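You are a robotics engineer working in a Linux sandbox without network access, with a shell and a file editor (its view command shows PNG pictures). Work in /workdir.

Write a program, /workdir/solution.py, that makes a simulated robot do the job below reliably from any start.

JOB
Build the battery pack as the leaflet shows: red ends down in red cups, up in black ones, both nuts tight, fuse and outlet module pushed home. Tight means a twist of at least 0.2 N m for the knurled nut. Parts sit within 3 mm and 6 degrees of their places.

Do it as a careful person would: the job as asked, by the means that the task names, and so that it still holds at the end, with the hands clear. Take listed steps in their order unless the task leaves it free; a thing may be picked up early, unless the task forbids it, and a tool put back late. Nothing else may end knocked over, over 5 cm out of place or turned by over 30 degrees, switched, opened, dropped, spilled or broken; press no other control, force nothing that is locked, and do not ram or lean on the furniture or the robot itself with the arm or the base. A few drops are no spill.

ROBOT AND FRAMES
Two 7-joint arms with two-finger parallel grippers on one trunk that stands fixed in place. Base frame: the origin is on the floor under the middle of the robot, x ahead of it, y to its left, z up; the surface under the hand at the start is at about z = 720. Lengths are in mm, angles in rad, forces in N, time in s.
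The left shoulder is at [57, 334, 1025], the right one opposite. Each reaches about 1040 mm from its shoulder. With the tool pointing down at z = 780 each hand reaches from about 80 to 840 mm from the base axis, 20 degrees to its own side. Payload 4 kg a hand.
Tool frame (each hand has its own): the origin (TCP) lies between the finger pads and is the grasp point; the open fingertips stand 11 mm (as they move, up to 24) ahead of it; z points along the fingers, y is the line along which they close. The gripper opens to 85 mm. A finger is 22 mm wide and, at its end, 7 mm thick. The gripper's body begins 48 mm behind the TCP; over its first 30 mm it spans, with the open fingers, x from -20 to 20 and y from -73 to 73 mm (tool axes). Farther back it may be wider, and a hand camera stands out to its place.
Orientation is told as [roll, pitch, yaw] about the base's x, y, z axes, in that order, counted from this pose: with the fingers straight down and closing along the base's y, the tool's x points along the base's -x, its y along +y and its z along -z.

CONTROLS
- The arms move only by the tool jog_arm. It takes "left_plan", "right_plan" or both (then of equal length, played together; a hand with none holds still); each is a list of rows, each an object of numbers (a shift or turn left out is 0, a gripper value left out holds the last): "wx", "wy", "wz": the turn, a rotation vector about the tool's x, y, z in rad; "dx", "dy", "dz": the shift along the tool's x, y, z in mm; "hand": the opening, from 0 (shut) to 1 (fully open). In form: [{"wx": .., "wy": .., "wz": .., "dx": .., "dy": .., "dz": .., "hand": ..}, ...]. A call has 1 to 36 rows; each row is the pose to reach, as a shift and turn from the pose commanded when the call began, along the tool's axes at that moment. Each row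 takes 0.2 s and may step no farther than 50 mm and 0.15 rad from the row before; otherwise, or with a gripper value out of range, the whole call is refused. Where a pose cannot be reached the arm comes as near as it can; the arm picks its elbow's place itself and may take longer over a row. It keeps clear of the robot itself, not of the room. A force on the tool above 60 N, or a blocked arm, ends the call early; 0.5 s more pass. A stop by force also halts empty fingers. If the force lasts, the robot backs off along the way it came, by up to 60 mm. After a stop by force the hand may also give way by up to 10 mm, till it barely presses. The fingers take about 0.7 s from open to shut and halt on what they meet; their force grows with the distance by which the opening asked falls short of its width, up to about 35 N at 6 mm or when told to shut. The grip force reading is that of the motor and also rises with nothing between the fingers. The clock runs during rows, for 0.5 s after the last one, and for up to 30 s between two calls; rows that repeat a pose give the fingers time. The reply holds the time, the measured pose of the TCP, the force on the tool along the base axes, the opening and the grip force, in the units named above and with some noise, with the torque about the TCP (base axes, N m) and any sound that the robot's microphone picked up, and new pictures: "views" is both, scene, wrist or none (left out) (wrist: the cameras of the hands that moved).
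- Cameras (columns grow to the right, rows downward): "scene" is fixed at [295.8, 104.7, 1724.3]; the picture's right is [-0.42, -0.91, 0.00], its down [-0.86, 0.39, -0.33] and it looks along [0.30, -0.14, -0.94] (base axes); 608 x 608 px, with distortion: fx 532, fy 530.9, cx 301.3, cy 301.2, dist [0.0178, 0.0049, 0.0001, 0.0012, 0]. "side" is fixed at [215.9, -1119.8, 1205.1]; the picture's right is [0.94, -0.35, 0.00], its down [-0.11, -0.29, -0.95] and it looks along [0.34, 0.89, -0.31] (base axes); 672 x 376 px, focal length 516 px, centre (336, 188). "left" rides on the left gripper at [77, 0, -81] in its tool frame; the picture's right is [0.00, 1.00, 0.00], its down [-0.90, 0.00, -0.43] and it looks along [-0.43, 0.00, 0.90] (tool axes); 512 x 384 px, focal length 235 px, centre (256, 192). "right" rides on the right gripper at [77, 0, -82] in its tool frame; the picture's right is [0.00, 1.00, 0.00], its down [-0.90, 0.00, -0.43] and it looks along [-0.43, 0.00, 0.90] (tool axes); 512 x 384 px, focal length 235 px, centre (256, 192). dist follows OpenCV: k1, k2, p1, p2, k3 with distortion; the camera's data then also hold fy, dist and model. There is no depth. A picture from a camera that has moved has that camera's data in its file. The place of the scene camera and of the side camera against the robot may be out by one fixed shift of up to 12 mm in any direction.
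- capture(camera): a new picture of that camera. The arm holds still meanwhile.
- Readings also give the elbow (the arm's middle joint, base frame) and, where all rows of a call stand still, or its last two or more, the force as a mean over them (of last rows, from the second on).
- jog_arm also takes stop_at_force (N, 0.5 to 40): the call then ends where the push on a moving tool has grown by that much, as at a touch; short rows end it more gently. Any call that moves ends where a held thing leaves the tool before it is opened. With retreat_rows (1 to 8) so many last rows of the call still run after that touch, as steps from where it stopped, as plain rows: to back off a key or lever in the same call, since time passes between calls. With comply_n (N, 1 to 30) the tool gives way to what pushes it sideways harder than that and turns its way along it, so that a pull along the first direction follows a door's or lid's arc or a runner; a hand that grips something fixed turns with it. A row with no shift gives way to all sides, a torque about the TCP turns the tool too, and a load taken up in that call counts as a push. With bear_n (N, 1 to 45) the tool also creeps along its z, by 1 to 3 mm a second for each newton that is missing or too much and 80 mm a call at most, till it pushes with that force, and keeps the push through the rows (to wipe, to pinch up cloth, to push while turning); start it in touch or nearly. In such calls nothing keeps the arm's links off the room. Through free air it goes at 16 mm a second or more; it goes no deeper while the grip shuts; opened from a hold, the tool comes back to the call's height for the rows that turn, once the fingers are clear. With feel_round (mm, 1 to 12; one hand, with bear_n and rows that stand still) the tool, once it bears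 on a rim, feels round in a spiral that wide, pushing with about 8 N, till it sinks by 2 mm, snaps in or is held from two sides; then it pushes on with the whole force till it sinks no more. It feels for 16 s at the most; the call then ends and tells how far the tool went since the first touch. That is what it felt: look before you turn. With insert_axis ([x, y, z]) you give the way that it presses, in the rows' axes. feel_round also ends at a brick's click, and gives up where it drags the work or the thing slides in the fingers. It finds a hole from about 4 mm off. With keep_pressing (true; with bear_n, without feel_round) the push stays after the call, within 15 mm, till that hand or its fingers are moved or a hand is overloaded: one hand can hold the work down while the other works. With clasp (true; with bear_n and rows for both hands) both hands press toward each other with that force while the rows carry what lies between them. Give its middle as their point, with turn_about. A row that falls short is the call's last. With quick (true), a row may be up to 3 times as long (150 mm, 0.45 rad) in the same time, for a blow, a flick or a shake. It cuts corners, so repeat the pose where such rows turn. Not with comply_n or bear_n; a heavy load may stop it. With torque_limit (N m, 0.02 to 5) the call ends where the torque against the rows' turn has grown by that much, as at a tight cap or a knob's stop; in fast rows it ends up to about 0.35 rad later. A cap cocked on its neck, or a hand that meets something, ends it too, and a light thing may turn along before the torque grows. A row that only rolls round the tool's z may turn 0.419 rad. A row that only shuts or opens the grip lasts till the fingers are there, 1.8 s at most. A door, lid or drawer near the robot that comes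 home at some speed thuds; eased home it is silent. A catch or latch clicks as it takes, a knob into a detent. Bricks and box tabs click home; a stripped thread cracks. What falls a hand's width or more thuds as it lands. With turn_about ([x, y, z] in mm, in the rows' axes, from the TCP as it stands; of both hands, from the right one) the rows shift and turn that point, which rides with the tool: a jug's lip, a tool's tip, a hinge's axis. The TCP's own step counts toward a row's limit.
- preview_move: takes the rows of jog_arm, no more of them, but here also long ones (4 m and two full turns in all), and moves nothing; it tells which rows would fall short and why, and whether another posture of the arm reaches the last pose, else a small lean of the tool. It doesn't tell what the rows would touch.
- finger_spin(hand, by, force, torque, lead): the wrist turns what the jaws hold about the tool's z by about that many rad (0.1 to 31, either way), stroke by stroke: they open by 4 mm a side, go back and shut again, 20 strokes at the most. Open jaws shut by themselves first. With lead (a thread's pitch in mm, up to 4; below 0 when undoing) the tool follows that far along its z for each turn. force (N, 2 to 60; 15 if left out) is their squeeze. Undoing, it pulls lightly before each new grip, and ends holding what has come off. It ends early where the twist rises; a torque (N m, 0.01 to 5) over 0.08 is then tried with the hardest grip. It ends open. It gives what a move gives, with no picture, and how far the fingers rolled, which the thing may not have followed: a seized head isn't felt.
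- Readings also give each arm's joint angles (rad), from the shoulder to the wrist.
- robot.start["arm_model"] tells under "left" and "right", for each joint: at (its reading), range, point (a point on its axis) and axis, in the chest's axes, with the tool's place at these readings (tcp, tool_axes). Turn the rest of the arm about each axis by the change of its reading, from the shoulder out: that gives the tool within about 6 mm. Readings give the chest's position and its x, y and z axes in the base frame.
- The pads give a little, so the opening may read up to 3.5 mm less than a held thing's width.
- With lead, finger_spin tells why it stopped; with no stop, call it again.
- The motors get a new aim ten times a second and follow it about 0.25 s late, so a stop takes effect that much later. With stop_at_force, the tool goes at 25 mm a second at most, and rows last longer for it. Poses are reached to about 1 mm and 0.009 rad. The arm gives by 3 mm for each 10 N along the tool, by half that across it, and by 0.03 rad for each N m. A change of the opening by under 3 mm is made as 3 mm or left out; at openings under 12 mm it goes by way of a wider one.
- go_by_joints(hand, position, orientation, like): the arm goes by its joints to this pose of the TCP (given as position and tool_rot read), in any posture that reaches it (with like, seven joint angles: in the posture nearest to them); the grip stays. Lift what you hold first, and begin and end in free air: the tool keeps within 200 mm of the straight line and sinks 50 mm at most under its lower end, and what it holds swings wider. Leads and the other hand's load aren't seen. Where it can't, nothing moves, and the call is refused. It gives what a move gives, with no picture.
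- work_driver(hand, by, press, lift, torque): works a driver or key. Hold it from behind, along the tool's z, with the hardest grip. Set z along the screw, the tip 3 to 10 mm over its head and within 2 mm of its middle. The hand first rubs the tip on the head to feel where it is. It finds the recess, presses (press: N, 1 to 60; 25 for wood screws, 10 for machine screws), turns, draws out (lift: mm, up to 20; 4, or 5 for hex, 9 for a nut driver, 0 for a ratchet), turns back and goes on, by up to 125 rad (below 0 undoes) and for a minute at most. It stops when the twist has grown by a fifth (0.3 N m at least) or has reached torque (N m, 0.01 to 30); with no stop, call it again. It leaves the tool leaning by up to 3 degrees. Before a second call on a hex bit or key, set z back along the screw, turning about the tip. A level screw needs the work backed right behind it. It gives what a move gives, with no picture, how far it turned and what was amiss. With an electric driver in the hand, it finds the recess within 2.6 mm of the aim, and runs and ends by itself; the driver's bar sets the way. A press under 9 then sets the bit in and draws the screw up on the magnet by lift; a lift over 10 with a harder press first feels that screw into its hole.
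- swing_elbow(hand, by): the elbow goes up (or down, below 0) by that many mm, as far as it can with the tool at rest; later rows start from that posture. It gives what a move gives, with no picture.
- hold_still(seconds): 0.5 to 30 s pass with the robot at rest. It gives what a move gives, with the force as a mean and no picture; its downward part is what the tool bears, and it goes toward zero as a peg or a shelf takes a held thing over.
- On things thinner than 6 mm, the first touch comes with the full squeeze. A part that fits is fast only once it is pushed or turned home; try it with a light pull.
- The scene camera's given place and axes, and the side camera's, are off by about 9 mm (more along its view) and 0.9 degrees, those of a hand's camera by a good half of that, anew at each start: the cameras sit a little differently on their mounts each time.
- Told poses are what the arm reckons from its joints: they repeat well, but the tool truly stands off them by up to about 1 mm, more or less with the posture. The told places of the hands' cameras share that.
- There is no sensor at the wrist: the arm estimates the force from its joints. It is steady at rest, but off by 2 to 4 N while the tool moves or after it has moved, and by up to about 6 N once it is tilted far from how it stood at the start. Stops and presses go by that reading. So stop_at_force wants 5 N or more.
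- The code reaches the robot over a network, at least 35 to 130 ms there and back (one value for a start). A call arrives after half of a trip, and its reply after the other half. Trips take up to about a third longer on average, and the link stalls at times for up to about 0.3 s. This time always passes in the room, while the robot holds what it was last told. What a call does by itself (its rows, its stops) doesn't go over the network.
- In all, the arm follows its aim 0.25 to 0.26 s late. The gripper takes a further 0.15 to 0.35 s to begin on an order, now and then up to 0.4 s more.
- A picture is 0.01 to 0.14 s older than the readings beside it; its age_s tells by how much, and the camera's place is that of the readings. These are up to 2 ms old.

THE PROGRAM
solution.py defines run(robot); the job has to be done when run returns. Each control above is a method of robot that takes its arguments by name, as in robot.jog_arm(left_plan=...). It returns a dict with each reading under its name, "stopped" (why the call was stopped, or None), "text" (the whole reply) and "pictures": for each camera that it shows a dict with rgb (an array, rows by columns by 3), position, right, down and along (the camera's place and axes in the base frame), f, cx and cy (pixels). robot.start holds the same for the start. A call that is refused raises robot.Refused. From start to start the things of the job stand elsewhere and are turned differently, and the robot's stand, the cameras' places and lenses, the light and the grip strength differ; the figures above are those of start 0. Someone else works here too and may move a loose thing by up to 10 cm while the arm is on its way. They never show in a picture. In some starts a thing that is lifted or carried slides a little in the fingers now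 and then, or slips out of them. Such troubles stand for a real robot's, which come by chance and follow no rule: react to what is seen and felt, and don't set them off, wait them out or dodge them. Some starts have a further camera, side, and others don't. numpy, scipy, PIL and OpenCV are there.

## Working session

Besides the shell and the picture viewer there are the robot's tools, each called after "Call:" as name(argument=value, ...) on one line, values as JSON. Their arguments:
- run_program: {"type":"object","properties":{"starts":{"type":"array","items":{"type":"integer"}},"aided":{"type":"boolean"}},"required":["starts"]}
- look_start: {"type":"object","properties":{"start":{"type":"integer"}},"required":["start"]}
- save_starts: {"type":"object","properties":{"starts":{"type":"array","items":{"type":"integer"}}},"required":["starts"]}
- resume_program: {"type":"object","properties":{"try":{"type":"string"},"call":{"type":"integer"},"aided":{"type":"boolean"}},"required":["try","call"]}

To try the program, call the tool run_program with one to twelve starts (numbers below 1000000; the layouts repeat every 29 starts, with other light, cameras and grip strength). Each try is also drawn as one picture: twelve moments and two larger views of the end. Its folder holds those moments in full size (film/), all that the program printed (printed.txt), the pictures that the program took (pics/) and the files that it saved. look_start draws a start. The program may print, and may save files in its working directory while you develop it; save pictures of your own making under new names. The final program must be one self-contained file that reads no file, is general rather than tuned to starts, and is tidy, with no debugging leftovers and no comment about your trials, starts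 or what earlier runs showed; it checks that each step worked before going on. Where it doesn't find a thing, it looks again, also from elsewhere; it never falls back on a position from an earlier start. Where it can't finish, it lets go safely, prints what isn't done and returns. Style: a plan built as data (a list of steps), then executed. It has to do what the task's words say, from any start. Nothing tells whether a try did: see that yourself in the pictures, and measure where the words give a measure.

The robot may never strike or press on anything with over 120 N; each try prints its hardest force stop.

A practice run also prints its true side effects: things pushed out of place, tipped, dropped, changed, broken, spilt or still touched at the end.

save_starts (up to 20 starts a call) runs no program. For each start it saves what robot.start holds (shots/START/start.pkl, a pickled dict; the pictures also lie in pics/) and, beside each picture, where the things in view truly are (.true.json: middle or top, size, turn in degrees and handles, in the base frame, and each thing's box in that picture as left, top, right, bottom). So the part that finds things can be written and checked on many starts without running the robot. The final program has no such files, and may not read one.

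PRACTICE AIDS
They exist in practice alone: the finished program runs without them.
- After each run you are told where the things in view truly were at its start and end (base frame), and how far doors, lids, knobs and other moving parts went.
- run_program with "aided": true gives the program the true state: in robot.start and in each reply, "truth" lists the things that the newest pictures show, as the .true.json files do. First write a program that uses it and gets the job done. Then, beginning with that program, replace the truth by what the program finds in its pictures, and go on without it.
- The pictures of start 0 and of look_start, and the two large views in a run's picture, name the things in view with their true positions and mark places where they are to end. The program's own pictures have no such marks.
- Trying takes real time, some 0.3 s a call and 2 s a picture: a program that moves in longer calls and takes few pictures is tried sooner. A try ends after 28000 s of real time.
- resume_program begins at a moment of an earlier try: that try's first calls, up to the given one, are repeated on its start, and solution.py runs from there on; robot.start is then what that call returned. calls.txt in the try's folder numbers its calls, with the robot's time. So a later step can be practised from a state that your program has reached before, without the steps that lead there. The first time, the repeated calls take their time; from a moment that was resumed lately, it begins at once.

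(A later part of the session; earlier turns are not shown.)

```bash
cd /workdir; cat src/45_relief.py src/60_routes.py
```

```text
# ---------------------------------------------------------------------------
# Room for the hand: the scene as a map of heights.
# ---------------------------------------------------------------------------

@functools.cache
def hand_points(opening):
    """Points on the fingers and on the rest of a hand, in its tool frame."""
    solids = gripper(opening)
    fingers = [solid_hull(solid, 6) for solid in solids[:2]] + [solid_hull(solid, 10) for solid in solids[2:6]]
    return np.vstack(fingers), np.vstack([solid_hull(solid, 15 if i < 5 else 24) for i, solid in enumerate(solids[6:])])


class Relief:
    """The heights of some solids over the table, on a grid of 1 mm."""

    LOW, SIZE = np.array([360, -780]), (800, 1560)

    def __init__(self, solids):
        self.layers, hulls = {}, [solid_hull(solid, 4 if solid.round else 1000) for solid in solids]
        self.patches = sorted(
            ((float(hull[:, 2].max()), cv2.convexHull((8 * (hull[:, :2] - self.LOW)[:, ::-1]).round().astype(np.int32)))
             for hull in hulls), key=lambda patch: patch[0])

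    def heights(self, points, margin):
        """The greatest height within `margin` of each point."""
        if margin not in self.layers:
            layer = self.layers[margin] = np.full(self.SIZE, TABLE_HEIGHT, np.float32)
            for top, outline in self.patches:
                cv2.fillConvexPoly(layer, outline, top, shift=3)
                if margin:
                    cv2.polylines(layer, [outline], True, top, 2 * margin, shift=3)
        x, y = (np.clip(points[..., i] - (self.LOW[i] - 0.5), 0, self.SIZE[i] - 1).astype(np.int32) for i in (0, 1))
        return self.layers[margin][x, y]

    def excess(self, poses, points, margin):
        """How far each pose would have to rise for the points that it carries to clear the relief by `margin` sideways."""
        rises = []
        for some in batches(poses.astype(np.float32), 300):
            world = points.astype(np.float32) @ some[:, :3, :3].transpose(0, 2, 1) + some[:, None, :3, 3]
            rises.append((self.heights(world, margin) - world[..., 2]).max(1))
        return np.concatenate(rises)

    def crowding(self, tools, width):
        """What it costs to stand at each tool pose and shut on, or open from, that width: infinite without room."""
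        shut, ajar, wide = (hand_points(round(width + more)) for more in (0, 6, 12))
        costs = np.zeros(len(tools))
        for points, margin, gap_below, price in (
            (ajar[0], 1, 1.0, np.inf), (shut[0], 0, 1.0, np.inf), (wide[1], 6, 5, np.inf),
            (ajar[0], 3, 0.5, 1.0), (wide[0], 4, 0.5, 0.7), (wide[1], 16, 12, 0.7),
        ):
            live = np.flatnonzero(np.isfinite(costs))
            costs[live[self.excess(tools[live], points, margin) > -gap_below]] += price
        return costs

    def slack(self, tool, width, most):
        """How much wider than a width the fingers can open there."""
        roomy = (more for more in range(most, 6, -2) if self.excess(tool[None], hand_points(round(width + more))[0], 3)[0] < 0)
        return next(roomy, 6)


# ---------------------------------------------------------------------------
# Routes: by which grasps, and through which hands, a part gets to its seat.
# ---------------------------------------------------------------------------

LEANS = (0, 2, 4, 6, 8, 12, 16, 22, 30, 38, 45)
MEETING_POINTS = grid((520, 590), (-100, 0, 100), (900, 950))
STANDOFF = 70.0
RESERVE = 5.0

Move = namedtuple("Move", "cost kind arm tool width thing taking", defaults=(None,) * 6)
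NO_MOVE = Move(np.inf)


def pinches(shape):
    """The pairs of faces by which a part can be pinched: a frame between them (y across), their size, and a cost."""
    low, high = shape.handle.bounds()
    middle, (length, width, height) = pose((low + high) / 2), high - low
    if shape.fold == ROUND:
        yield middle, (1, width, height), 0
    else:
        yield middle, (length, width, height), 0
        yield middle @ turn(Z, 90), (width, length, height), 0
    ends = np.outer([shape.low[2] + 0.3, shape.high[2] - 0.3], Z)
    if len(shape.rests) > 1 and shape.body.distance(ends).max() < 0:
        yield pose(ends.mean(0)) @ turn(X, 90), (5, shape.high[2] - shape.low[2], 5), 2.5


@functools.cache
def grasps_of(shape):
    """The ways to hold a part: tool poses in its own frame, the widths that they shut on, and their costs."""
    is_round, found = shape.fold == ROUND, []
    pitches = {(side + sense * lean) % 360: lean for side in range(0, 360, 90) for lean in LEANS for sense in (1, -1)}
    for frame, (length, width, height), price in pinches(shape):
        if width > 70:
            continue
        face = grid(spaced(-length / 2, length / 2, 1), [0], spaced(-height / 2, height / 2, 0.5))
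        full, tip, hand = min(length, 22) * min(height, 17) * 2, fingertip(width), Solids(gripper(width + 1))
        if is_round and height > 40:
            places = grid(np.array([-1, -0.55, 0, 0.55, 1]) * (height / 2 - 9), [0], [2.5, 4.5, 6.5, 9.5])
        else:
            places = grid([0], [0] if is_round else [-9, -4.5, 0, 4.5, 9], [-2.7, -1, 0.5, 2, 3.5, 5, 8])
        for (pitch, lean), (anchor, offset, depth) in itertools.product(pitches.items(), places):
            if is_round and pitch > (8 if price else 180):
                continue
            tool = shift(z=anchor) @ turn(Y, pitch) @ DOWN @ shift(offset, 0, depth - tip)
            across, _, along = apply(inv(tool), face).T
            touching = (np.abs(across) < 10.5) & (along < tip - 0.5)
            bite = tip - along[touching].min(initial=tip)
            if touching.sum() < (0.8 if price else 0.2) * full or bite > 30:
                continue
            if hand.distance(apply(inv(frame @ tool), shape.hull), 1).min() > 0.3:
                firm = min(touching.sum() / full, 1) * min(0.4 + bite / 10, 1)
                lever = abs(anchor * np.sin(np.radians(pitch))) / 50 + abs(offset) / 12
                cost = price + 3 * (1 - firm) + lean / 25 + lever + ramp(bite, 19, 45)
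                found += [(frame @ tool @ turn(Z, roll), round(width, 1), cost) for roll in (0, 180)]
    return tuple(np.array(column) for column in zip(*found))


def settled(shape, place):
    """The same pose, but for a lying round part spun so that its y axis is level."""
    if shape.fold != ROUND or abs(place[2, 2]) > 0.8:
        return place
    return place @ turn(Z, np.degrees(np.arctan2(place[2, 1], place[2, 0])))


def squared(shape, held, width):
    """The pose in the tool frame that a part takes when the pads shut on it."""
    endwise = abs(held[1, 2]) > 0.7
    across = unit(held[1, :3] * [1, 1, 0]) if shape.fold == ROUND and not endwise else np.round(held[1, :3])
    held = about(fingertip(width) * Z, aligning(held[:3, :3] @ across, Y)) @ held
    return shift(y=-apply(held, shape.middle if endwise else shape.handle.centres[0])[1]) @ held


def apart(takings, given, taken):
    """Whether hands at some poses in another's frame face it, and their pads keep apart while they shut on those widths."""
    axes, half = takings[..., :3, :3], np.array([11, 7.5, 19])
    clear, along_ours, along_theirs = axes[..., 2, 2] < 0.15, half + np.abs(axes) @ half, half + half @ np.abs(axes)
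    for sides in itertools.product((1, -1), repeat=2):
        ours, theirs = (np.outer(side * (width / 2 + half[1]), Y) + np.outer(fingertip(width) - half[2], Z)
                        for side, width in zip(sides, (given, taken)))
        offset = takings[..., :3, 3] + np.einsum("...ij,...j->...i", axes, theirs) - ours
        gaps = np.maximum(np.abs(offset) - along_ours, np.abs(np.einsum("...ij,...i->...j", axes, offset)) - along_theirs)
        clear &= gaps.max(-1) > 2.5
    return clear


def least(costs, most):
    """The indices of the lowest finite costs."""
    return np.argsort(costs, axis=None)[:min(np.isfinite(costs).sum(), most)]


def free_spots(body, scene, shape):
    """Two spots on the mat that have room for a part, and that both hands reach easily."""
    points = apply(scene.mat.pose, grid(either_way(140, 20), either_way(360, 20), [MAT_THICKNESS + 5]))
    room = Solids(scene.solids()[1:]).distance(points, 150) - norm((shape.high - shape.low)[:2]) / 2
    farthest = np.max([norm(points - arm.shoulder, axis=1) for arm in body.arms], 0)
    scores, spots = 3 * np.minimum(room, 55) - np.maximum(farthest, 690) - 1000 * (room < 12), []
    for _ in range(2):
        spots.append(points[scores.argmax()])
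        scores[norm(points - spots[-1], axis=1) < 70] = -np.inf
    return spots


class Router:
    """Finds the next move toward one seat. Costs are kept as arrays over all grasps; a part in a hand adds its own."""

    def __init__(self, body, scene, step, seat, failures):
        self.body, self.scene, self.shape, self.relief = body, scene, step.shape, Relief(scene.solids())
        self.failures, self.twins = failures, step.shape.twins[::1 + len(step.shape.twins) // 12]
        self.grasps, self.widths, self.costs = grasps_of(step.shape)
        self.holder = body.holder
        if self.holder:
            self.grasps = np.concatenate([self.grasps, [inv(self.holder.load.pose)]])
            self.widths, self.costs = np.append(self.widths, self.holder.width), np.append(self.costs, np.inf)
        self.known, self.endings = {}, {}
        for arm in body.arms:
            costs, tools = self.holds(arm, seat, self.relief, step.entry + 5)
            lean = np.degrees(np.arccos(np.clip(-tools[:, 2, 2], -1, 1)))
            self.endings[arm] = np.where(lean < step.most_lean, costs + 3 * (lean / step.most_lean) ** 2, np.inf), tools

    def dread(self, arm, poses):
        """What each pose costs for being much like those in which moves of that arm have failed."""
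        count = sum((norm(poses[..., :3, 3] - failed[:3, 3], axis=-1) < 20) & ((poses * failed)[..., :3, :3].sum((-1, -2)) > 2.7)
                    for which, failed in self.failures if which is arm)
        return count ** 2 / 2

    def holds(self, arm, place, relief, rise=25):
        """For each grasp: what it costs an arm to hold the part by it at a place and `rise` above, and its tool pose.

        Grasps that are still to be made have to leave some reach and room to spare.
        """
        tools = (settled(self.shape, place) @ self.shape.twins)[None] @ self.grasps[:, None]
        costs = np.full(tools.shape[:2], np.inf)
        steep, made = tools[..., 2, 2] < -0.5, np.broadcast_to(np.isinf(self.costs)[:, None], costs.shape)
        costs[steep] = np.maximum(*(arm.strain(shift(z=z) @ tools[steep], RESERVE * ~made[steep]) for z in (0, rise)))
        for width in np.unique(self.widths):
            live = np.isfinite(costs) & (self.widths == width)[:, None]
            eased = tools[live] + np.multiply.outer(made[live], shift(z=1.5) - np.eye(4))
            costs[live] += relief.crowding(eased, width) + 4 * np.abs(eased[:, 2, 1])
        costs += self.dread(arm, tools)
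        best = np.arange(len(costs)), costs.argmin(1)
        return costs[best], tools[best]

    def remembered(self, arm, place):
        key = arm, place.tobytes()
            self.known[key] = self.holds(arm, place, self.relief)

    def seating(self, arm, costs):
        """Straight to the seat. Like the other ways, it returns the grasp to use and the move to make with it."""
        more, tools = self.endings[arm]
        best = (costs + more).argmin()
        return best, Move(costs[best] + more[best], "seat", arm, tools[best])

    def passing(self, arm, costs):
        """Through the other hand."""
        offers = self.costs + self.endings[self.body.other(arm)][0]
        gives, takes = least(costs, 300), least(offers, 300)
        totals = costs[gives, None] + offers[takes]
        for row, give in zip(totals, gives):
            if (arm, give) not in self.known:
                takings = (inv(self.grasps[give]) @ self.twins)[:, None] @ self.grasps[takes]
                self.known[arm, give] = apart(takings, self.widths[give], self.widths[takes]).any(0)
            row[~self.known[arm, give]] = np.inf
        for pair in least(totals, 30):
            give, take = gives[pair // len(takes)], takes[pair % len(takes)]
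            if (arm, give, take) not in self.known:
                self.known[arm, give, take] = self.meeting(arm, give, take)
            move = self.known[arm, give, take]
            if np.isfinite(move.cost):
                return give, move._replace(cost=totals.flat[pair] + move.cost / 2 + 2)
        return 0, NO_MOVE

    def meeting(self, giver, give, take):
        """Where two hands had best meet, to pass the part from one grasp to another."""
        taker, giving, best = self.body.other(giver), self.grasps[give], NO_MOVE
        hand, points = Solids(gripper(self.widths[give] + 12)), np.vstack(hand_points(round(self.widths[take] + 16)))
        rolls = np.array([pose(point) @ turn(Y, roll) for point in MEETING_POINTS for roll in range(0, 360, 20)])
        takings = self.twins @ self.grasps[take]
        for taking in takings[apart(inv(giving) @ takings, self.widths[give], self.widths[[take]])]:
            relative = inv(giving) @ taking
            if self.dread(giver, relative) > 1 or hand.distance(apply(relative, points), 3).min() < 2.5:
                continue
            places = rolls @ aligning(giving[:3, 2] - taking[:3, 2], -giver.side * Y) @ pose(-self.shape.middle)
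            costs = sum(np.maximum(arm.strain(places @ grasp), arm.strain(places @ grasp @ shift(z=-STANDOFF)))
                        for arm, grasp in ((giver, giving), (taker, taking))) + (places[:, 2, 3] - 850) / 500
            for i in np.argsort(costs)[:min((costs < best.cost).sum(), 12)]:
                tools = places[i] @ np.array([giving, taking, giving @ shift(z=-STANDOFF), taking @ shift(z=-STANDOFF)])
                if self.relief.excess(tools, points, 16).max() < -30:
                    best = Move(costs[i], "pass", giver, tools[0], self.widths[take], None, relative)
                    break
        return best

    def parking(self, arm, costs, rests=None, hopeful=False):
        """By way of a free spot, on which the part is stood or laid; if `hopeful`, even with no route from there."""
        best = 0, NO_MOVE
        rests = rests or [rest for rest in self.shape.rests[:1 + (self.shape.fold == ROUND)] if abs(rest[2, 2]) > 0.5]
        for (x, y, _), rest in itertools.product(free_spots(self.body, self.scene, self.shape), rests):
            for yaw in self.shape.yaws(rest, 45):
                place = self.shape.resting(rest, x, y, yaw, TABLE_HEIGHT + MAT_THICKNESS)
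                more, tools = self.remembered(arm, place)
                grasp = (costs + more).argmin()
                cost = costs[grasp] + more[grasp] + 3
                if cost < best[1].cost:
                    cost += min(self.onward(place), 30 if hopeful else np.inf)
                    if cost < best[1].cost:
                        best = grasp, Move(cost, "park", arm, tools[grasp])
        return best

    def laying(self, arm, costs):
        return self.parking(arm, costs, self.shape.rests, True)

    def onward(self, place):
        """The cost of going on from a parking place."""
        key = place.tobytes()
            starts = [(arm, self.costs + self.remembered(arm, place)[0]) for arm in self.body.arms]
            self.known[key] = self.cheapest(starts, (self.seating, self.passing))[2].cost

    @staticmethod
    def cheapest(starts, ways):
        """The best start, grasp and move. A more roundabout way is tried only while the best one is dear."""
        best = 0, 0, NO_MOVE
        for rank, way in enumerate(ways):
            for i, (arm, costs) in enumerate(starts):
                if costs.min() + (0, 3.5, 5, 12)[rank] < best[2].cost:
                    best = min(best, (i, *way(arm, costs)), key=lambda option: option[2].cost)
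        return best

    def next_move(self, things):
        """What to do next with the part in hand, or else with one of some loose things."""
        ways = self.seating, self.passing, self.parking, self.laying
        if self.holder:
            return self.cheapest([(self.holder, np.where(np.isinf(self.costs), 0, np.inf))], ways)[2]
        best = NO_MOVE
        for skews in ([(0, 0)], [(0, 20), (0, -20), (13, 0), (13, 20), (13, -20)]):
            picks = [self.pick(arm, thing, *skew) for thing in things for arm in self.body.arms for skew in skews]
            i, grasp, move = self.cheapest([(arm, costs) for arm, _, costs, _ in picks], ways)
            if move.cost < best.cost:
                arm, thing, _, tools = picks[i]
                best = Move(move.cost, "fetch", arm, tools[grasp], self.widths[grasp], thing)
            if best.cost < np.inf:
                break
        return best

    def pick(self, arm, thing, tip, yaw):
        """The costs and tool poses of picking a thing up; with a tip or a yaw, the fingers are to turn it so far."""
        skew = about(thing.middle, turn(np.cross(thing.middle - arm.shoulder, Z), tip) @ turn(Z, yaw))
        costs, tools = self.holds(arm, skew @ thing.pose, Relief(self.scene.solids(thing)))
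        return arm, thing, self.costs + costs + tip / 10 + abs(yaw) / 20, tools
```

```bash
cd /workdir; cat src/50_arms.py
```

```text
# ---------------------------------------------------------------------------
# The arms, and moving them.
# ---------------------------------------------------------------------------

DOWN = turn(Y, 180)
FULL_OPENING = 85.0
REACH = 729.0
ROW_SHIFT, ROW_TURN = 65.0, 13.0
# The arm does not see the room, and tilting the hand drives the elbow outward: it is raised again after each leg.
LEG_TILT, MOST_SPLAY, LEFTMOST_WRIST = 30.0, 60.0, 550.0
CRUISE = TABLE_HEIGHT + MAT_THICKNESS + CELL.high[2] + 14
HAND_BALLS = np.array([[0, 0, 5, 30], [0, 0, -50, 70], [0, 0, -120, 60], [80, 0, -120, 50], [0, 0, -210, 55], [0, 0, -300, 55]])


class Trouble(Exception):
    """A move or a check went wrong; the step may be tried again."""


def facing(heading, tilt):
    """A tool that leans from straight down toward a heading, with its camera on that side."""
    return turn(Z, heading) @ turn(Y, -tilt) @ DOWN @ turn(Z, 180)


def camera_pose(picture):
    axes = np.c_[picture["right"], picture["down"], picture["along"]]
    return pose(picture["position"], Rotation.from_matrix(axes).as_matrix())


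def signed_angle(a, b, axis):
    return np.arctan2((np.cross(a, b) * axis).sum(-1), (a * b).sum(-1))


class Arm:
    """One arm: its build, its readings, the pose that it was last told, and what it holds."""

    def __init__(self, name, start):
        self.name, self.side = name, 1 if name == "left" else -1
        self.error, self.load, self.width, self.checks = np.eye(4), None, None, 0
        self.read(start)
        self.aim = self.told
        self.told_mount = inv(self.told) @ camera_pose(start["pictures"][name])
        self.mount = Mount(self.told_mount)
        model, straight, points = start["arm_model"][name], np.eye(4), []
        for at, point, axis in zip(model["at"], model["point"], model["axis"]):
            points.append(apply(straight, point))
            straight = straight @ about(point, turn(axis, -np.degrees(at)))
        chest = pose(start["chest position"], np.transpose(start["chest axes"]))
        self.shoulder = apply(chest, np.r_[points[0][:2], points[1][2]])
        self.upper, self.fore, self.hand = np.diff([p[2] for p in points[1::2] + [apply(straight, model["tcp"])]])

    def read(self, reply):
        axes = Rotation.from_euler("xyz", reply[self.name + "_tool_rot"]).as_matrix()
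        self.told = pose(reply[self.name + "_position"], axes) @ DOWN
        self.opening, self.elbow = reply[self.name + "_opening"], np.array(reply[self.name + "_elbow"])
        self.joints = np.array(reply[self.name + "_joint angles"])

    @property
    def tool(self):
        """Where the tool truly stands, going by the last look."""
        return self.told @ self.error

    @property
    def target(self):
        """Where the tool is truly held to."""
        return self.aim @ self.error

    @property
    def splay(self):
        """How far the elbow stands outward from over the line between shoulder and wrist."""
        return self.side * unit(np.cross(Z, self.spans(self.told))) @ (self.elbow - self.shoulder)

    def spans(self, tools):
        """From the shoulder to the wrist, for some tool poses."""
        return tools[..., :3, 3] - self.hand * tools[..., :3, 2] - self.shoulder

    def posture(self, tools):
        """With the elbow up: the wrist's distance, its bend, and the turns of the joints before and after the bend."""
        span = self.spans(tools)
        distance, out = norm(span, axis=-1), unit(span)
        along = (self.upper ** 2 - self.fore ** 2 + distance[..., None] ** 2) / (2 * distance[..., None])
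        hinge = unit(np.cross(Z, out))
        forearm = unit(span - along * out - np.sqrt(np.maximum(self.upper ** 2 - along ** 2, 0)) * np.cross(out, hinge))
        pointing = tools[..., :3, 2]
        bend = unit(np.cross(forearm, pointing))
        bend *= np.where((bend * hinge).sum(-1, keepdims=True) < -0.5, -1, 1)
        return (distance, signed_angle(forearm, pointing, bend),
                signed_angle(hinge, bend, forearm), signed_angle(-bend, tools[..., :3, 1], pointing))

    def joint_angles(self, tool):
        """The joint angles for a tool pose, with the elbow up."""
        (x, y, z), (distance, bend, before, after) = self.spans(tool), self.posture(tool)
        at_shoulder, at_wrist = (np.arccos(np.clip((a * a + distance ** 2 - b * b) / (2 * a * distance), -1, 1))
                                 for a, b in ((self.upper, self.fore), (self.fore, self.upper)))
        return np.array([-self.side * np.arctan2(y, x), np.arccos(z / distance) - at_shoulder, 0,
                         at_shoulder + at_wrist, self.side * before, bend, self.side * after]).tolist()

    def strain(self, tools, reserve=0):
        """What it costs to take each tool pose: infinite where the arm cannot, or not with some mm in reserve."""
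        distance, bend, _, roll = self.posture(tools)
        distance, bend, roll = distance + reserve, np.abs(bend) + reserve / 200, np.abs(roll) + reserve / 200
        cost = 0.6 * ramp(distance, 695, REACH) ** 2 + 0.1 * roll + 1.5 * ramp(roll, 1.9, 2.7) + 2 * ramp(bend, 1.7, 2.0)
        wrist = (self.spans(tools) + self.shoulder)[..., 1]
        possible = (distance < REACH) & (distance > 320) & (roll < 2.75) & (bend < 2.0) & (wrist < LEFTMOST_WRIST)
        return np.where(possible, cost + 2.5 * ramp(-self.side * wrist, 0, 250), np.inf)

    def within_reach(self, tool):
        """The tool pose, leant about its TCP as far as the arm needs it."""
        inward = self.shoulder - tool[:3, 3]
        most = (inward @ inward + self.hand ** 2 - REACH ** 2) / (2 * norm(inward) * self.hand)
        lean = angle(-tool[:3, 2], inward) - np.degrees(np.arccos(np.clip(most, -1, 1)))
        return about(tool[:3, 3], turn(np.cross(-tool[:3, 2], inward), max(lean, 0))) @ tool

    def windings(self, goal):
        """The extra turns with which the tool can roll to a pose, the one that suits the last joint first."""
        def last_joint(extra):
            _, _, before, after = self.posture(between(self.target, goal, np.linspace(0, 1, 25), extra))
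            total = np.unwrap(before + after)
            return abs(self.side * (self.joints[4] + self.joints[6]) + total[-1] - total[0] - before[-1])

        return sorted((0, 1, -1), key=last_joint)[:2]

    def bulk(self, opening):
        """Points on the hand and its load, in the tool frame."""
        load = [apply(self.load.pose, self.load.shape.hull[::3])] if self.load else []
        return np.vstack([*hand_points(2 * round(opening / 2)), *load])

    def looking_at(self, point, distance, attitude):
        """The pose of a tool in that attitude whose camera looks at a point from that distance."""
        return self.within_reach(pose(point - apply(attitude @ self.told_mount, distance * Z)) @ attitude)

    @property
    def rest(self):
        return shift(450, self.side * 470, 980) @ facing(-self.side * 20, 0)


def stretch(A, B, most_shift, most_turn=6.0, extra=0):
    """Row poses from A to B."""
    fine = between(A, B, np.linspace(0, 1, 5), extra)
    distance, degrees = np.sum([gap(a, b) for a, b in zip(fine, fine[1:])], 0)
    count = max(1, int(np.ceil(max(distance / most_shift, degrees / most_turn))))
    return list(between(A, B, np.arange(1, count + 1) / count, extra))


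def nearest_approach(paths):
    """How near two hands come on paths of equal length."""
    a, b = (np.array([apply(tool, HAND_BALLS[:, :3]) for tool in path]) for path in paths)
    return (norm(a[:, :, None] - b[:, None], axis=-1) - HAND_BALLS[:, 3] - HAND_BALLS[:, 3:]).min()


class Body:
    """Both arms, and all calls to the robot."""

    def __init__(self, robot):
        self.robot, self.arms = robot, [Arm(name, robot.start) for name in ("left", "right")]

    @property
    def holder(self):
        return next((arm for arm in self.arms if arm.load), None)

    def other(self, arm):
        return self.arms[arm is self.arms[0]]

    def call(self, control, **arguments):
        try:
            reply = getattr(self.robot, control)(**arguments)
        except self.robot.Refused as refusal:
            raise Trouble(f"{control} was refused: {refusal}") from None
        if "left_position" in reply:
            for arm in self.arms:
                arm.read(reply)
        return reply

    def work(self, arm, control, **arguments):
        """Calls a control that moves an arm to a pose of its own choosing."""
        reply = self.call(control, hand=arm.name, **arguments)
        arm.aim = arm.told
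        return reply

    @staticmethod
    def rows(arm, path, openings=()):
        rows, before = [], np.zeros(3)
        for tool, opening in itertools.zip_longest(path, openings):
            move = untwist(inv(arm.aim) @ tool @ inv(arm.error))
            move[3:] = before = min((move[3:], move[3:] - 2 * np.pi * unit(move[3:])), key=lambda w: norm(w - before))
            rows.append(dict(zip(("dx", "dy", "dz", "wx", "wy", "wz"), move.tolist())))
            if opening is not None:
                rows[-1]["hand"] = float(np.clip(opening / FULL_OPENING, 0, 1))
        return rows

    def play(self, paths, openings=None, **options):
        """Moves the arms through row poses. With options, the caller expects a touch; else a stop is trouble."""
        free, openings = not set(options) - {"quick"}, openings or {}
        while True:
            plans = {arm: self.rows(arm, path, openings.get(arm, ())) for arm, path in paths.items()}
            turned = np.max([[norm([row["wx"], row["wy"], row["wz"]]) for row in plan] for plan in plans.values()], 0)
            tilted = np.max([[angle(arm.target[:3, 2], tool[:3, 2]) for tool in path] for arm, path in paths.items()], 0)
            count = int(min([36, len(turned), *np.flatnonzero((turned > 3.6) | (tilted > LEG_TILT)).clip(1)]))
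            reply = self.call("jog_arm", **{arm.name + "_plan": plan[:count] for arm, plan in plans.items()}, **options)
            for arm, path in paths.items():
                wanted = path[count - 1] @ inv(arm.error)
                astray = reply["stopped"] or "bear_n" in options or free and max(gap(wanted, arm.told)) > 3
                arm.aim = arm.told if astray else between(wanted, arm.told, [0.4 * free])[0]
            for arm in self.arms:
                if arm.load and arm.opening < arm.width - 5.5:
                    arm.load = None
                    raise Trouble("the part slipped out of the fingers")
            if free and reply["stopped"]:
                raise Trouble(reply["stopped"])
            for arm in paths:
                if "quick" in options and arm.splay > MOST_SPLAY:
                    self.work(arm, "swing_elbow", by=300)
            if reply["stopped"] or count == len(turned):
                return reply
            paths = {arm: path[count:] for arm, path in paths.items()}
            openings = {arm: values[count:] for arm, values in openings.items()}

    def glide(self, arm, goal, step=30.0, **options):
        """A short, straight move."""
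        return self.play({arm: stretch(arm.target, goal, step)}, **options)

    def rise(self, arm, *heights):
        self.play({arm: [arm.within_reach(shift(z=height) @ arm.target) for height in heights]})

    def grip(self, arm, opening):
        self.call("jog_arm", **{arm.name + "_plan": [{"hand": float(np.clip(opening / FULL_OPENING, 0, 1))}]})

    def look(self, arm):
        picture = self.call("capture", camera=arm.name)["pictures"][arm.name]
        return View(picture, arm.mount, arm.told, arm.opening)

    @staticmethod
    def course(arm, goal, opening, relief, extra):
        """Row poses and openings that take a hand up, over all that is in the way, and down to a pose."""
        start, opening = arm.target, arm.opening if opening is None else opening
        over = between(start, goal, np.linspace(0, 1, 31), extra)
        rises = relief.excess(over, arm.bulk(max(opening, arm.opening)), 16) + 16
        if norm(goal[:2, 3] - start[:2, 3]) > 25:
            rises = np.maximum(rises, CRUISE - (arm.bulk(opening) @ over[:, 2, :3].T).min(0) - over[:, 2, 3])
        level = (over[:, 2, 3] + rises)[rises > 0].max(initial=0)
        first, last = (shift(z=max(level - tool[2, 3], 0)) @ tool for tool in (start, goal))
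        up = stretch(start, first, 40) if first[2, 3] > start[2, 3] else []
        if up and gap(start, up[0])[0] > 15:
            up.insert(0, shift(z=8) @ start)
        down = stretch(last, goal, 40) if last[2, 3] > goal[2, 3] else []
        path = up + stretch(first, last, ROW_SHIFT, ROW_TURN, extra) + down
        openings = [None] * len(up) + [None if arm.load else opening] * (len(path) - len(up))
        return [arm.within_reach(tool) for tool in path], openings

    def travel(self, goals, relief):
        """Takes hands to poses in free air; `goals` has a pose and an opening for each. An idle hand makes way."""
        goals = dict(goals)
        arm, other = next(iter(goals)), self.other(next(iter(goals)))
        if other not in goals:
            path = between(arm.target, goals[arm][0], np.linspace(0, 1, 9))
            if nearest_approach([path, [other.target] * 9]) < 130 and gap(other.target, other.rest)[0] > 10:
                goals[other] = other.rest, None
        for extras in itertools.product(*(each.windings(goal) for each, (goal, _) in goals.items())):
            courses = {each: self.course(each, *goals[each], relief, extra) for each, extra in zip(goals, extras)}
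            paths, openings = self.timed(courses)
            thinned = {each: path[::-1][::1 + len(path) // 37][::-1] for each, path in paths.items()}
            preview = self.call("preview_move", **{each.name + "_plan": self.rows(each, thinned[each]) for each in paths})
            if "fall short" not in preview["text"]:
                self.play(paths, openings, quick=True)
                break
        else:
            for each in reversed(goals):
                self.detour(each, *goals[each], relief)
        for each, (goal, opening) in goals.items():
            if max(gap(each.tool, each.within_reach(goal))) > 6:
                raise Trouble(f"the {each.name} hand did not get there")
            if opening is not None and abs(each.opening - opening) > 3:
                self.grip(each, opening)

    @staticmethod
    def timed(courses):
        """Paths and openings of equal length, in which the first hand waits for as long as the other is in its way."""
        options = []
        for wait in range(0, 2 + len(list(courses.values())[-1][0]) if len(courses) > 1 else 1, 2):
            waits = dict(zip(courses, (wait, 0)))
            length = max(waits[arm] + len(path) for arm, (path, _) in courses.items())
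            paths = {arm: ([arm.target] * waits[arm] + path + path[-1:] * length)[:length] for arm, (path, _) in courses.items()}
            openings = {arm: ([None] * waits[arm] + values + [None] * length)[:length] for arm, (_, values) in courses.items()}
            options.append((min(nearest_approach(paths.values()), 40) - wait if len(paths) > 1 else 0, paths, openings))
        return max(options, key=lambda option: option[0])[1:]

    def detour(self, arm, goal, opening, relief):
        """Goes to a pose by the joints, well above everything, where rows cannot get there."""
        level = max(relief.excess(tool[None], arm.bulk(FULL_OPENING), 120)[0] + tool[2, 3] for tool in (arm.target, goal))
        first, last = (arm.within_reach(shift(z=np.clip(level + 70 - tool[2, 3], 0, 170)) @ tool) for tool in (arm.target, goal))
        self.play({arm: [arm.within_reach(tool) for tool in stretch(arm.target, shift(z=first[2, 3] - arm.target[2, 3]) @ arm.target, 30)]})
        self.work(arm, "go_by_joints", position=last[:3, 3].tolist(), like=arm.joint_angles(last),
                  orientation=Rotation.from_matrix((last @ DOWN)[:3, :3]).as_euler("xyz").tolist())
        if opening is not None:
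            self.grip(arm, opening)
        self.glide(arm, arm.within_reach(goal))
```

```bash
cd /workdir; cat src/20_shapes.py
```

```text
# ---------------------------------------------------------------------------
# Shapes. Each has its origin under its middle, and lies as it does in the
# finished pack, whose long axis is y.
# ---------------------------------------------------------------------------

COLOURS = (None, "mat", "wood", "blue", "red", "green", "yellow", "orange", "white", "ivory", "grey", "metal", "knurl", "black")
TABLE_HEIGHT = 720.0
MAT_THICKNESS = 12.0


def bore(x, y, z, radius, colour):
    """The rim of a round hole, or of a spot, in a level face of the given colour."""
    return carried(shift(x, y), circle(radius, z) * np.repeat([1, 1, -1], 3)), colour


def slot(x, y, z, length, width, colour):
    """The rim of an oblong hole in a level face of the given colour."""
    corners = [np.array([i * length / 2, j * width / 2, 0]) for i, j in ((1, 1), (-1, 1), (-1, -1), (1, -1))]
    rows = [line(corners[i - 1], corners[i], corners[i - 1] + corners[i]) for i in range(4)]
    return carried(shift(x, y, z), np.vstack(rows)), colour


UPRIGHT, UPSIDE_DOWN, ON_SIDE, ON_END = np.eye(4), turn(Y, 180), turn(Y, 90), turn(X, 90)
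ROUND = 0


class Shape:
    """Solids and face marks, with the samples by which the cameras know them.

    `rests` are the ways it can lie; `fold` is how often it repeats in a turn about its z (ROUND: always);
    `reversible`: it may be turned end over end; `handle` tells by which solid it is held, if not by all.
    """

    def __init__(self, name, solids, marks=(), rests=(UPRIGHT,), fold=2, step=3.0, reversible=False, handle=None):
        self.name, self.solids, self.rests, self.fold = name, solids, rests, fold
        self.body, self.handle = Solids(solids), Solids(solids if handle is None else [solids[handle]])
        self.low, self.high = self.body.bounds()
        self.middle, self.radius = (self.low + self.high) / 2, norm(self.high - self.low) / 2
        self.twins = np.array([about(self.middle, way) @ turn(Z, yaw) for way in (UPRIGHT, UPSIDE_DOWN)[:1 + reversible]
                               for yaw in np.arange(0, 360, 15 if fold == ROUND else 360 / fold)])
        self.edges = [(rows, s.colour) for s in solids for rows in solid_edges(s)] + list(marks)
        skins = [solid_skin(s, step) for s in solids]
        skin = np.vstack(skins)
        colour = np.concatenate([np.full(len(rows), COLOURS.index(s.colour)) for rows, s in zip(skins, solids)])
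        bare = self.body.distance(skin[:, :3] + 0.3 * skin[:, 3:]) > 0.1
        self.skin, self.skin_colour = skin[bare & (colour > 0)], colour[bare & (colour > 0)]
        self.main_colour = np.bincount(self.skin_colour).argmax()
        self.probes = np.random.default_rng(0).permutation(len(self.skin))[:64]
        self.hull = np.vstack([solid_hull(s, step) for s in solids])

    def outline(self, eye):
        """Edge samples as seen from an eye: their rows, their colours and the edge that each lies on."""
        edges = self.edges + [(rows, s.colour) for s in self.solids if s.round for rows in solid_flanks(s, eye)]
        counts = [len(rows) for rows, _ in edges]
        colours = np.repeat([COLOURS.index(colour) for _, colour in edges], counts)
        return np.vstack([rows for rows, _ in edges]), colours, np.repeat(np.arange(len(edges)), counts)

    def resting(self, rest, x, y, yaw, floor):
        """Its pose when it lies in that way on a level floor, with its middle over x, y."""
        turned = turn(Z, yaw) @ rest @ pose(-self.middle)
        return shift(x, y, floor - apply(turned, self.hull)[:, 2].min()) @ turned

    def yaws(self, rest, step):
        """The turns about the vertical that differ when it lies in that way."""
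        if abs(rest[2, 2]) < 0.5:
            return spaced(0, 360, step)
        return np.zeros(1) if self.fold == ROUND else spaced(0, 360 / self.fold, step)


RINGS = [(x, y) for x in (40, 115) for y in (180, 235, 290, 345)]
MAT = Shape(
    "mat",
    [box(0, 0, 340, 800, 0, 12, "mat"), cylinder(-110, -170, 8, 12, 31, "white")]
    + [cylinder(x, y, 14.4, 12, 24.5, "white") for x, y in RINGS]
    + [cylinder(-75, y, 2.8, 12, 26) for y in (285, 345)],
    [bore(x, y, 24.5, 9.8, "white") for x, y in RINGS],
    fold=1, step=8,
)
LEAFLET_FOOT = Shape("leaflet", [box(0, 0, 8, 420, 0, 1, "white")], step=6)
CUPS = [(x, y, colour) for y, colour in ((40.5, "black"), (13.5, "red"), (-13.5, "black"), (-40.5, "red"))
        for x in (18, -18)]
RODS = (78, -78)
BOARD_TOP, ROD_TOP = 90.0, 104.5
BASE = Shape(
    "base",
    [box(0, 0, 80, 190, 0, 9.7, "grey")]
    + [cylinder(x, y, 12.5, 9.7, 22.5, colour) for x, y, colour in CUPS]
    + [cylinder(0, y, 3, 9.7, ROD_TOP) for y in RODS],
    [bore(x, y, 22.2, 9.5, colour) for x, y, colour in CUPS],
    fold=1, step=5,
)
CELL = Shape(
    "cell",
    [cylinder(0, 0, 8.9, 0.3, 52.4, "green"), cylinder(0, 0, 9, 52.4, 64.2, "red"),
     cylinder(0, 0, 4, 64.2, 65), cylinder(0, 0, 7.6, 0, 0.3)],
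    rests=(UPRIGHT, UPSIDE_DOWN, ON_SIDE), fold=ROUND,
)
SLEEVE = Shape(
    "sleeve", [cylinder(0, 0, 8, 0, 55, "metal")], [bore(0, 0, z, 4, "metal") for z in (0, 55)],
    rests=(UPRIGHT, ON_SIDE), fold=ROUND, reversible=True,
)
PINS = ((4.5, 40.5), (-4.5, 40.5), (0, 13.5), (0, -13.5), (4.5, -40.5), (-4.5, -40.5))
HOLDER = Shape(
    "holder",
    [box(0, 0, 59, 180, 0, 10, "yellow")] + [cylinder(0, y, 9, 10, 20, "yellow") for y in RODS]
    + [cylinder(x, y, 1.5, 10, 24) for x, y in PINS],
    [bore(x, y, 10, 9.8, "yellow") for x, y, _ in CUPS] + [bore(0, y, 20, 3.4, "yellow") for y in RODS],
    step=5, handle=0,
)
RED_LINK, BLACK_LINK = (
    Shape(colour + " link", [box(0, 0, 56, 24, 0, 10, colour)], [bore(x, 0, 10, 2.2, colour) for x in (-4.5, 4.5)])
    for colour in ("red", "black")
)
BLUE_LINK = Shape(
    "blue link", [box(0, 0, 56, 51, 0, 10, "blue")], [bore(0, y, 10, 2.2, "blue") for y in (-13.5, 13.5)], step=4
)
FUSE_SOCKET, OUTLET_SOCKET = (0, 27, 24), (0, -18, 18)
BOARD = Shape(
    "board",
    [box(0, 0, 57, 180, 0, 5.3, "green"), box(0, 27, 24, 26, 5.3, 24, "black"), box(0, -18, 36, 44, 5.3, 17.8, "black")],
    [bore(0, y, 5.3, 3.4, "green") for y in RODS],
    fold=1, step=5, handle=2,
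)
NUT = Shape(
    "nut", [cylinder(0, 0, 7, 0, 3), cylinder(0, 0, 13, 3, 15, "knurl")],
    [bore(0, 0, z, 3, "metal") for z in (0, 15)],
    rests=(UPRIGHT, UPSIDE_DOWN, ON_SIDE), fold=ROUND, step=2, handle=1,
)
FUSE = Shape(
    "fuse", [box(0, 0, 15.2, 21.2, 0, 14, "orange"), cylinder(0, 0, 2.5, -16.5, 0, "metal")],
    rests=(ON_SIDE, ON_END, UPSIDE_DOWN), step=2, handle=0,
)
OUTLET = Shape(
    "outlet",
    [box(0, 0, 29.5, 35.7, 0, 19.7, "ivory")] + [cylinder(x, y, 1.2, -9.7, 0) for x in (-8, 8) for y in (-10, 10)],
    [slot(x, 0, 19.7, 5, 12, "ivory") for x in (-4.5, 4.5)],
    rests=(UPRIGHT, UPSIDE_DOWN, ON_SIDE, ON_END), handle=0,
)


def fingertip(opening):
    """How far the fingertips stand ahead of the TCP."""
    return np.sqrt(57.5 ** 2 - (opening / 2 - 5.7) ** 2) - 33.1


def pads(opening):
    tip = fingertip(opening)
    return [box(0, side * (opening / 2 + 3.75), 22, 7.5, tip - 37.5, tip, "black") for side in (-1, 1)]


def pad_outlines(opening):
    """The pads as the hand's own camera sees them: their bevels leave only these edges sharp."""
    shape, tip = Shape("pads", pads(opening), step=10), fingertip(opening)
    shape.body, shape.edges = Solids([]), []
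    for side in (-1, 1):
        for a, b, inward, step, colour in (
            ((-10.25, 0, -32), (-10.25, 0, -3), (1, 1, 0), 1, "black"),
            ((-8, 0, -0.25), (7, 0, -0.25), (0, 1, -1), 1, "black"),
            ((11, 0.5, -2.8), (11, 6.5, -2.8), (-1, 0, -1), 0.4, "black"),
            ((11, 1.8, -34), (11, 1.8, -5), -Y, 2, None),
            ((11, 7, -34), (11, 7, -4), -Y, 2, None),
        ):
            rows = carried(shift(0, opening / 2, tip), line(a, b, inward, step))
            shape.edges.append((rows * np.tile([1, side, 1], 3), colour))
    return shape


def gripper(opening):
    """The solids of a hand, in its tool frame."""
    tip, half = fingertip(opening), opening / 2
    backs = [(18, 5, 13, 5, 22), (20, 5, 19, 22, 36), (28, 1, 32, 36, 58)]
    fingers = [box(0, side * (half + (inner + outer) / 2), wide, outer - inner, tip - last, tip - first)
               for wide, inner, outer, first, last in backs for side in (-1, 1)]
    return pads(opening) + fingers + [
        *(box(0, side * (half + 15), 40, 30, tip - 70, tip - 46) for side in (-1, 1)),
        box(0, 0, 40, 124 + opening / 4, -95, min(tip - 58, -55)),
        cylinder(0, 0, 40, -200, -72),
        cylinder(0, 0, 48, -355, -200),
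        box(-42, 0, 26, 42, -132, -82),
        box(83, 0, 40, 34, -118, -80),
        box(62, 0, 50, 90, -178, -112),
    ]
```

```bash
cd /workdir; for s in 52 53 54 55 56 57; do echo "== $s"; cat runs/018_start$s/printed.txt | cut -c1-200 | head -40; done; ls runs/018_start53 | head -30; cat dev/probe.py | head -120
```

```text
== 52
cell 1, red end up: test drop
cell 4, red end down: test drop
cell 7, red end down: test drop
cell 8, red end down: stopped in row 4 (left hand): the force on the tool passed its limit at 60 N (the readings are from after the stop); the commanded pose is now the measured one
cell 8, red end down: test drop
sleeve 2: test drop
holder: test drop
holder: no way was found to fit the holder
holder: no way was found to fit the holder
holder: no way was found to fit the holder
holder: no way was found to fit the holder
holder: no way was found to fit the holder
Not done: holder; red link; black link; blue link; board; nut 1; nut 2; fuse; outlet module
END t905 calls 667
== 53
cell 1, red end up: test drop
cell 6, red end up: test drop
cell 3, red end down: test drop
cell 8, red end down: no way was found to fit the cell
cell 8, red end down: no way was found to fit the cell
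cell 8, red end down: no way was found to fit the cell
cell 8, red end down: no way was found to fit the cell
cell 8, red end down: no way was found to fit the cell
cell 8, red end down: no way was found to fit the cell
sleeve 1: test drop
sleeve 2: test drop
sleeve 2: go_by_joints was refused: it found no way there; nothing moved
holder: test drop
holder: the fingers did not shut on the holder
holder: the part slipped out of the fingers
red link: test drop
blue link: test drop
board: the fingers did not shut on the board
board: the fingers did not shut on the board
nut 1: test drop
nut 2: test drop
nut 2: the nut is not where it was
nut 2: the nut may have slid in the fingers
nut 2: the nut is not tight
nut 2: the nut is not tight
nut 2: the nut is not tight
Not done: nut 2; fuse; outlet module
END t3116 calls 1292
== 54
cell 1, red end up: test drop
cell 5, red end up: test drop
cell 5, red end up: the left hand did not get there
cell 5, red end up: stopped in row 5 (left hand): the arm was blocked; the commanded pose is now the measured one
cell 5, red end up: stopped in row 2 (left hand): the arm was blocked; the commanded pose is now the measured one
cell 5, red end up: the left hand did not get there
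cell 6, red end up: test drop
cell 3, red end down: the cell may have slid in the fingers
cell 7, red end down: the cell may have slid in the fingers
cell 8, red end down: test drop
sleeve 1: test drop
holder: test drop
holder: no way was found to fit the holder
holder: no way was found to fit the holder
holder: no way was found to fit the holder
holder: no way was found to fit the holder
holder: no way was found to fit the holder
Not done: holder; red link; black link; blue link; board; nut 1; nut 2; fuse; outlet module
END t983 calls 715
== 55
cell 3, red end down: test drop
cell 3, red end down: the cell may have slid in the fingers
cell 3, red end down: the base is not where it was
cell 3, red end down: the cell is not where it was
cell 3, red end down: the cell is not where it was
cell 3, red end down: the cell may have slid in the fingers
cell 4, red end down: test drop
cell 4, red end down: no way was found to fit the cell
cell 4, red end down: the part slipped out of the fingers
cell 4, red end down: the left hand did not get there
cell 4, red end down: the base is not where it was
cell 4, red end down: the cell is not where it was
Not done: cell 4, red end down; cell 7, red end down; cell 8, red end down; sleeve 1; sleeve 2; holder; red link; black link; blue link; board; nut 1; nut 2; fuse; outlet module
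END t883 calls 606
== 56
cell 4, red end down: test drop
cell 8, red end down: test drop
sleeve 2: test drop
holder: test drop
holder: no way was found to fit the holder
holder: no way was found to fit the holder
holder: no way was found to fit the holder
holder: no way was found to fit the holder
holder: no way was found to fit the holder
Not done: holder; red link; black link; blue link; board; nut 1; nut 2; fuse; outlet module
END t751 calls 598
== 57
cell 1, red end up: test drop
cell 2, red end up: test drop
cell 2, red end up: the cell may have slid in the fingers
cell 2, red end up: the cell may have slid in the fingers
cell 6, red end up: test drop
cell 6, red end up: the left hand did not get there
cell 6, red end up: stopped in row 3 (left hand): the arm was blocked; the commanded pose is now the measured one
cell 3, red end down: test drop
cell 4, red end down: the cell may have slid in the fingers
cell 7, red end down: test drop
cell 8, red end down: the cell may have slid in the fingers
cell 8, red end down: the cell is not where it was
sleeve 2: test drop
sleeve 2: no way was found to fit the sleeve
sleeve 2: no way was found to fit the sleeve
sleeve 2: no way was found to fit the sleeve
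sleeve 2: no way was found to fit the sleeve
sleeve 2: no way was found to fit the sleeve
holder: test drop
holder: no way was found to fit the holder
holder: no way was found to fit the holder
holder: no way was found to fit the holder
holder: no way was found to fit the holder
holder: no way was found to fit the holder
Not done: holder; red link; black link; blue link; board; nut 1; nut 2; fuse; outlet module
END t1275 calls 969
calls.txt
film
film.png
g013.jpg
g026.jpg
g027.jpg
g028.jpg
g029.jpg
g030.jpg
g031.jpg
g032.jpg
g033.jpg
g034.jpg
g035.jpg
g036.jpg
g037.jpg
g038.jpg
g039.jpg
g040.jpg
g041.jpg
g042.jpg
g043.jpg
g044.jpg
g057.jpg
g058.jpg
g059.jpg
g060.jpg
g061.jpg
g062.jpg
g063.jpg


# ===== development probe =====
import pickle, time, os, traceback, builtins, base64, zlib
np.set_printoptions(precision=2, suppress=True, linewidth=220)
LOG = open('log.txt', 'w')
def log(*a):
    LOG.write(' '.join(map(str, a)) + '\n'); LOG.flush()
def print(*a):
    log('!!', *a); builtins.print(*a)
SH = {s.name: s for s in PARTS}
P = dict(n=0, clock=0, pic=None, k=0, b=None)
def tw(T):
    v = untwist(T); return np.r_[v[:3], np.degrees(v[3:])].round(2)
def dump_state(b):
    S = b.scene
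    if not S.mat: return None
    th = lambda t: (t.shape.name, t.pose, t.askew, t.gripped, t.seat)
    return dict(n=P['n'], mat=S.mat.pose, fixtures=[tuple(f) for f in S.fixtures], things=[th(t) for t in S.things],
                pack=[S.things.index(t) for t in S.pack], fitted={k: S.things.index(t) for k, t in b.fitted.items() if t in S.things}, stale=b.stale, done=set(b.done),
                arms=[dict(mount=a.mount.pose, gain=a.mount.gain, aim=a.aim, told=a.told, error=a.error, load=th(a.load) if a.load else None, width=a.width, opening=a.opening) for a in b.body.arms])
def restore(b, d, told=False):
    S = b.scene
    def th(e):
        t = Thing(SH[e[0]], e[1]); t.askew, t.gripped, t.seat = e[2:]; return t
    S.mat = Thing(MAT, d['mat']); S.fixtures = [Solid(*f) for f in d['fixtures']]; S.things = [th(e) for e in d['things']]
    S.pack = [S.things[i] for i in d['pack']]; b.fitted = {k: S.things[i] for k, i in d['fitted'].items()}; b.stale = d['stale']; b.done = set(d['done']); P['n'] = d['n']
    for a, e in zip(b.body.arms, d['arms']):
        a.mount.gain = e['gain']; a.mount.pose, a.aim, a.error, a.width = e['mount'], e['aim'], e['error'], e['width']; a.load = th(e['load']) if e['load'] else None
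        if told: a.told, a.opening = e['told'], e['opening']
def wrap(cls, name):
    def deco(f):
        old = getattr(cls, name)
        setattr(cls, name, lambda *a, **k: f(old, *a, **k))
    return deco
def save(name, obj):
    with open(name, 'ab') as f: pickle.dump(obj, f)
@wrap(Body, 'call')
def _(old, self, control, **k):
    before = {a: a.told for a in self.arms}; P['n'] += 1
    try: r = old(self, control, **k)
    except Trouble as e: log('   #%d' % P['n'], control, 'REFUSED', e); raise
    if control == 'capture':
        P['pic'] = r['pictures'][k['camera']]; return r
    if control == 'preview_move':
        if 'fall short' in r['text']: log('   preview', r['text'][:300])
        return r
    P['clock'] = r['clock']
    opts = {x: (np.round(y, 2).tolist() if not isinstance(y, (str, bool)) else y) for x, y in k.items() if not x.endswith('_plan')}
    out = '   #%d t%.1f %s %s' % (P['n'], r['clock'], control[:11], opts or '')
    for a in self.arms:
        rows = k.get(a.name + '_plan')
        if rows or k.get('hand') == a.name:
            err = ''
            if rows:
                w = a.aim @ twist([rows[-1].get(x, 0) for x in ('dx', 'dy', 'dz', 'wx', 'wy', 'wz')])
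                err = 'r%d e%s/%.2f' % (len(rows), (a.told[:3, 3] - w[:3, 3]).round(1), gap(w, a.told)[1])
            out += ' %s %s %s F%s o%.1f' % (a.name[0].upper(), a.told[:3, 3].round(1), err, np.array(r[a.name + '_force']), a.opening)
            if k.get('quick') or control != 'jog_arm': out += ' q7 %.1f E%s' % (a.joints[6], np.round(r[a.name + '_elbow']).astype(int))
    log(out)
    extra = {x: r[x] for x in r if not x.startswith(('left', 'right', 'chest', 'stopped')) and x not in ('text', 'clock', 'pictures')}
    if extra or (r['stopped'] and 'as was asked' not in r['stopped']) or 'reach' in r['text']:
        log('      >', (r['stopped'] or '').split(';')[0][:150], extra, 'REACH' if 'reach' in r['text'] else '') if control != 'swing_elbow' or r['stopped'] else 0
    elif r['stopped']: log('      > touch')
    return r
@wrap(Body, 'look')
def _(old, self, arm):
    v = old(self, arm); v.rgb = P['pic']['rgb']; P['k'] += 1; v.k = P['k']; P['view'] = v
    pic = dict(P['pic']); pic['rgb'] = cv2.imencode('.png', v.rgb)[1]
    save('views.pkl', dict(k=v.k, n=P['n'], arm=arm.name, pic=pic, tool=v.tool, opening=v.opening, state=dump_state(P['b'])))
    return v
def overlay(view, traces, label):
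    im = cv2.resize(view.rgb, None, fx=2, fy=2, interpolation=cv2.INTER_CUBIC)
    for t in traces:
        for q in (t.laid()[1] + .5) * 2 - .5:
            x, y = int(round(q[0])), int(round(q[1]))
            if 0 < x < 1024 and 0 < y < 768: im[y, x] = (0, 255, 255) if t.carried_along else (255, 0, 255)
    cv2.putText(im, label, (5, 22), 0, 0.7, (255, 255, 0), 2)
    cv2.imwrite('g%03d.jpg' % view.k, im[..., ::-1], [1, 92])
@wrap(Scene, 'follow')
def _(old, self, view, things, *a, **k):
    p = things[0].pose; m = old(self, view, things, *a, **k)
    log('   v%d follow %s merit %.2f moved %s %.2f err %s' % (view.k, things[0].shape.name, m, (things[0].pose[:3, 3] - p[:3, 3]).round(2), gap(p, things[0].pose)[1], tw(view.error.pose)[:3])); return m
@wrap(Scene, 'fit_load')
def _(old, self, views, load):
    g = load.gripped; near, far = old(self, views, load); f = shift(z=fingertip(views[0].opening) - 8); off = lambda p: tw(inv(f) @ p @ inv(g) @ f)[[0, 1, 2, 4]]
    log('   v%d %s %s merit %.2f off %s' % (views[0].k, 'EXAM' if views[1:] else 'load', load.shape.name, near[0], off(near[1])), 'far %.2f %s' % (far[0], off(far[1])) if far[0] > near[0] + .03 or views[1:] else '')
    if views[1:]:
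        t = Thing(load.shape, views[0].hand @ (far if far[0] > near[0] + .04 else near)[1])
        for v in views: overlay(v, [Trace(v, t, Solids(moved(views[0].hand, gripper(views[0].opening)[:11])))], '%d exam' % v.k)
    return near, far
@wrap(Builder, 'glance')
def _(old, self, arm, things, *a, **k):
    try: return old(self, arm, things, *a, **k)
    finally:
        v = P['view']; hid = moved(v.hand @ arm.load.pose, arm.load.shape.solids) if arm.load else []
        tr = [Trace(v, t, Solids(self.scene.solids(t) + hid)) for t in things] + ([Trace(v, arm.load, Solids(self.scene.solids()), True)] if arm.load else [])
        overlay(v, [t for t in tr if len(t.rows)], '%d %s' % (v.k, P.get('step', '')))
@wrap(Router, 'next_move')
def _(old, self, *a):
    t = time.process_time(); m = old(self, *a)
    if m.kind: log(' MOVE', m.kind, m.arm.name, 'cost %.1f' % m.cost, m.tool[:3, 3].round(1), 'z', m.tool[:3, 2], 'y', m.tool[:3, 1], m.width, '%.1fs' % (time.process_time() - t))
    return m
@wrap(Builder, 'advance')
def _(old, self, step):
    if P.get('step') != step.name: log('STEP', step.name, 't%.0f' % P['clock'], 'call', P['n'])
    P['step'] = step.name; save('states.pkl', dump_state(self)); return old(self, step)
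@wrap(Builder, 'take_stock')
def _(old, self):
    old(self); S = self.scene
    log('STOCK missing', [s.name for s in S.missing(PARTS, [a.load for a in self.body.arms if a.load])], ' '.join('%s%s%s' % (t.shape.name[:4], t.middle.round().astype(int), '' if t.pose[2, 2] > .99 else '/%.0f' % angle(t.pose[:3, 2], Z)) for t in S.loose))
    if P.get('hook'): P.pop('hook')(self)
@wrap(Builder, '__init__')
def _(old, self, robot):
    if RESUME:
        start0, state = pickle.loads(zlib.decompress(base64.b64decode(RESUME)))
        class R0: start = start0
        old(self, R0); self.body.robot = robot
        restore(self, state, True)
        if 'left_position' in robot.start:
```

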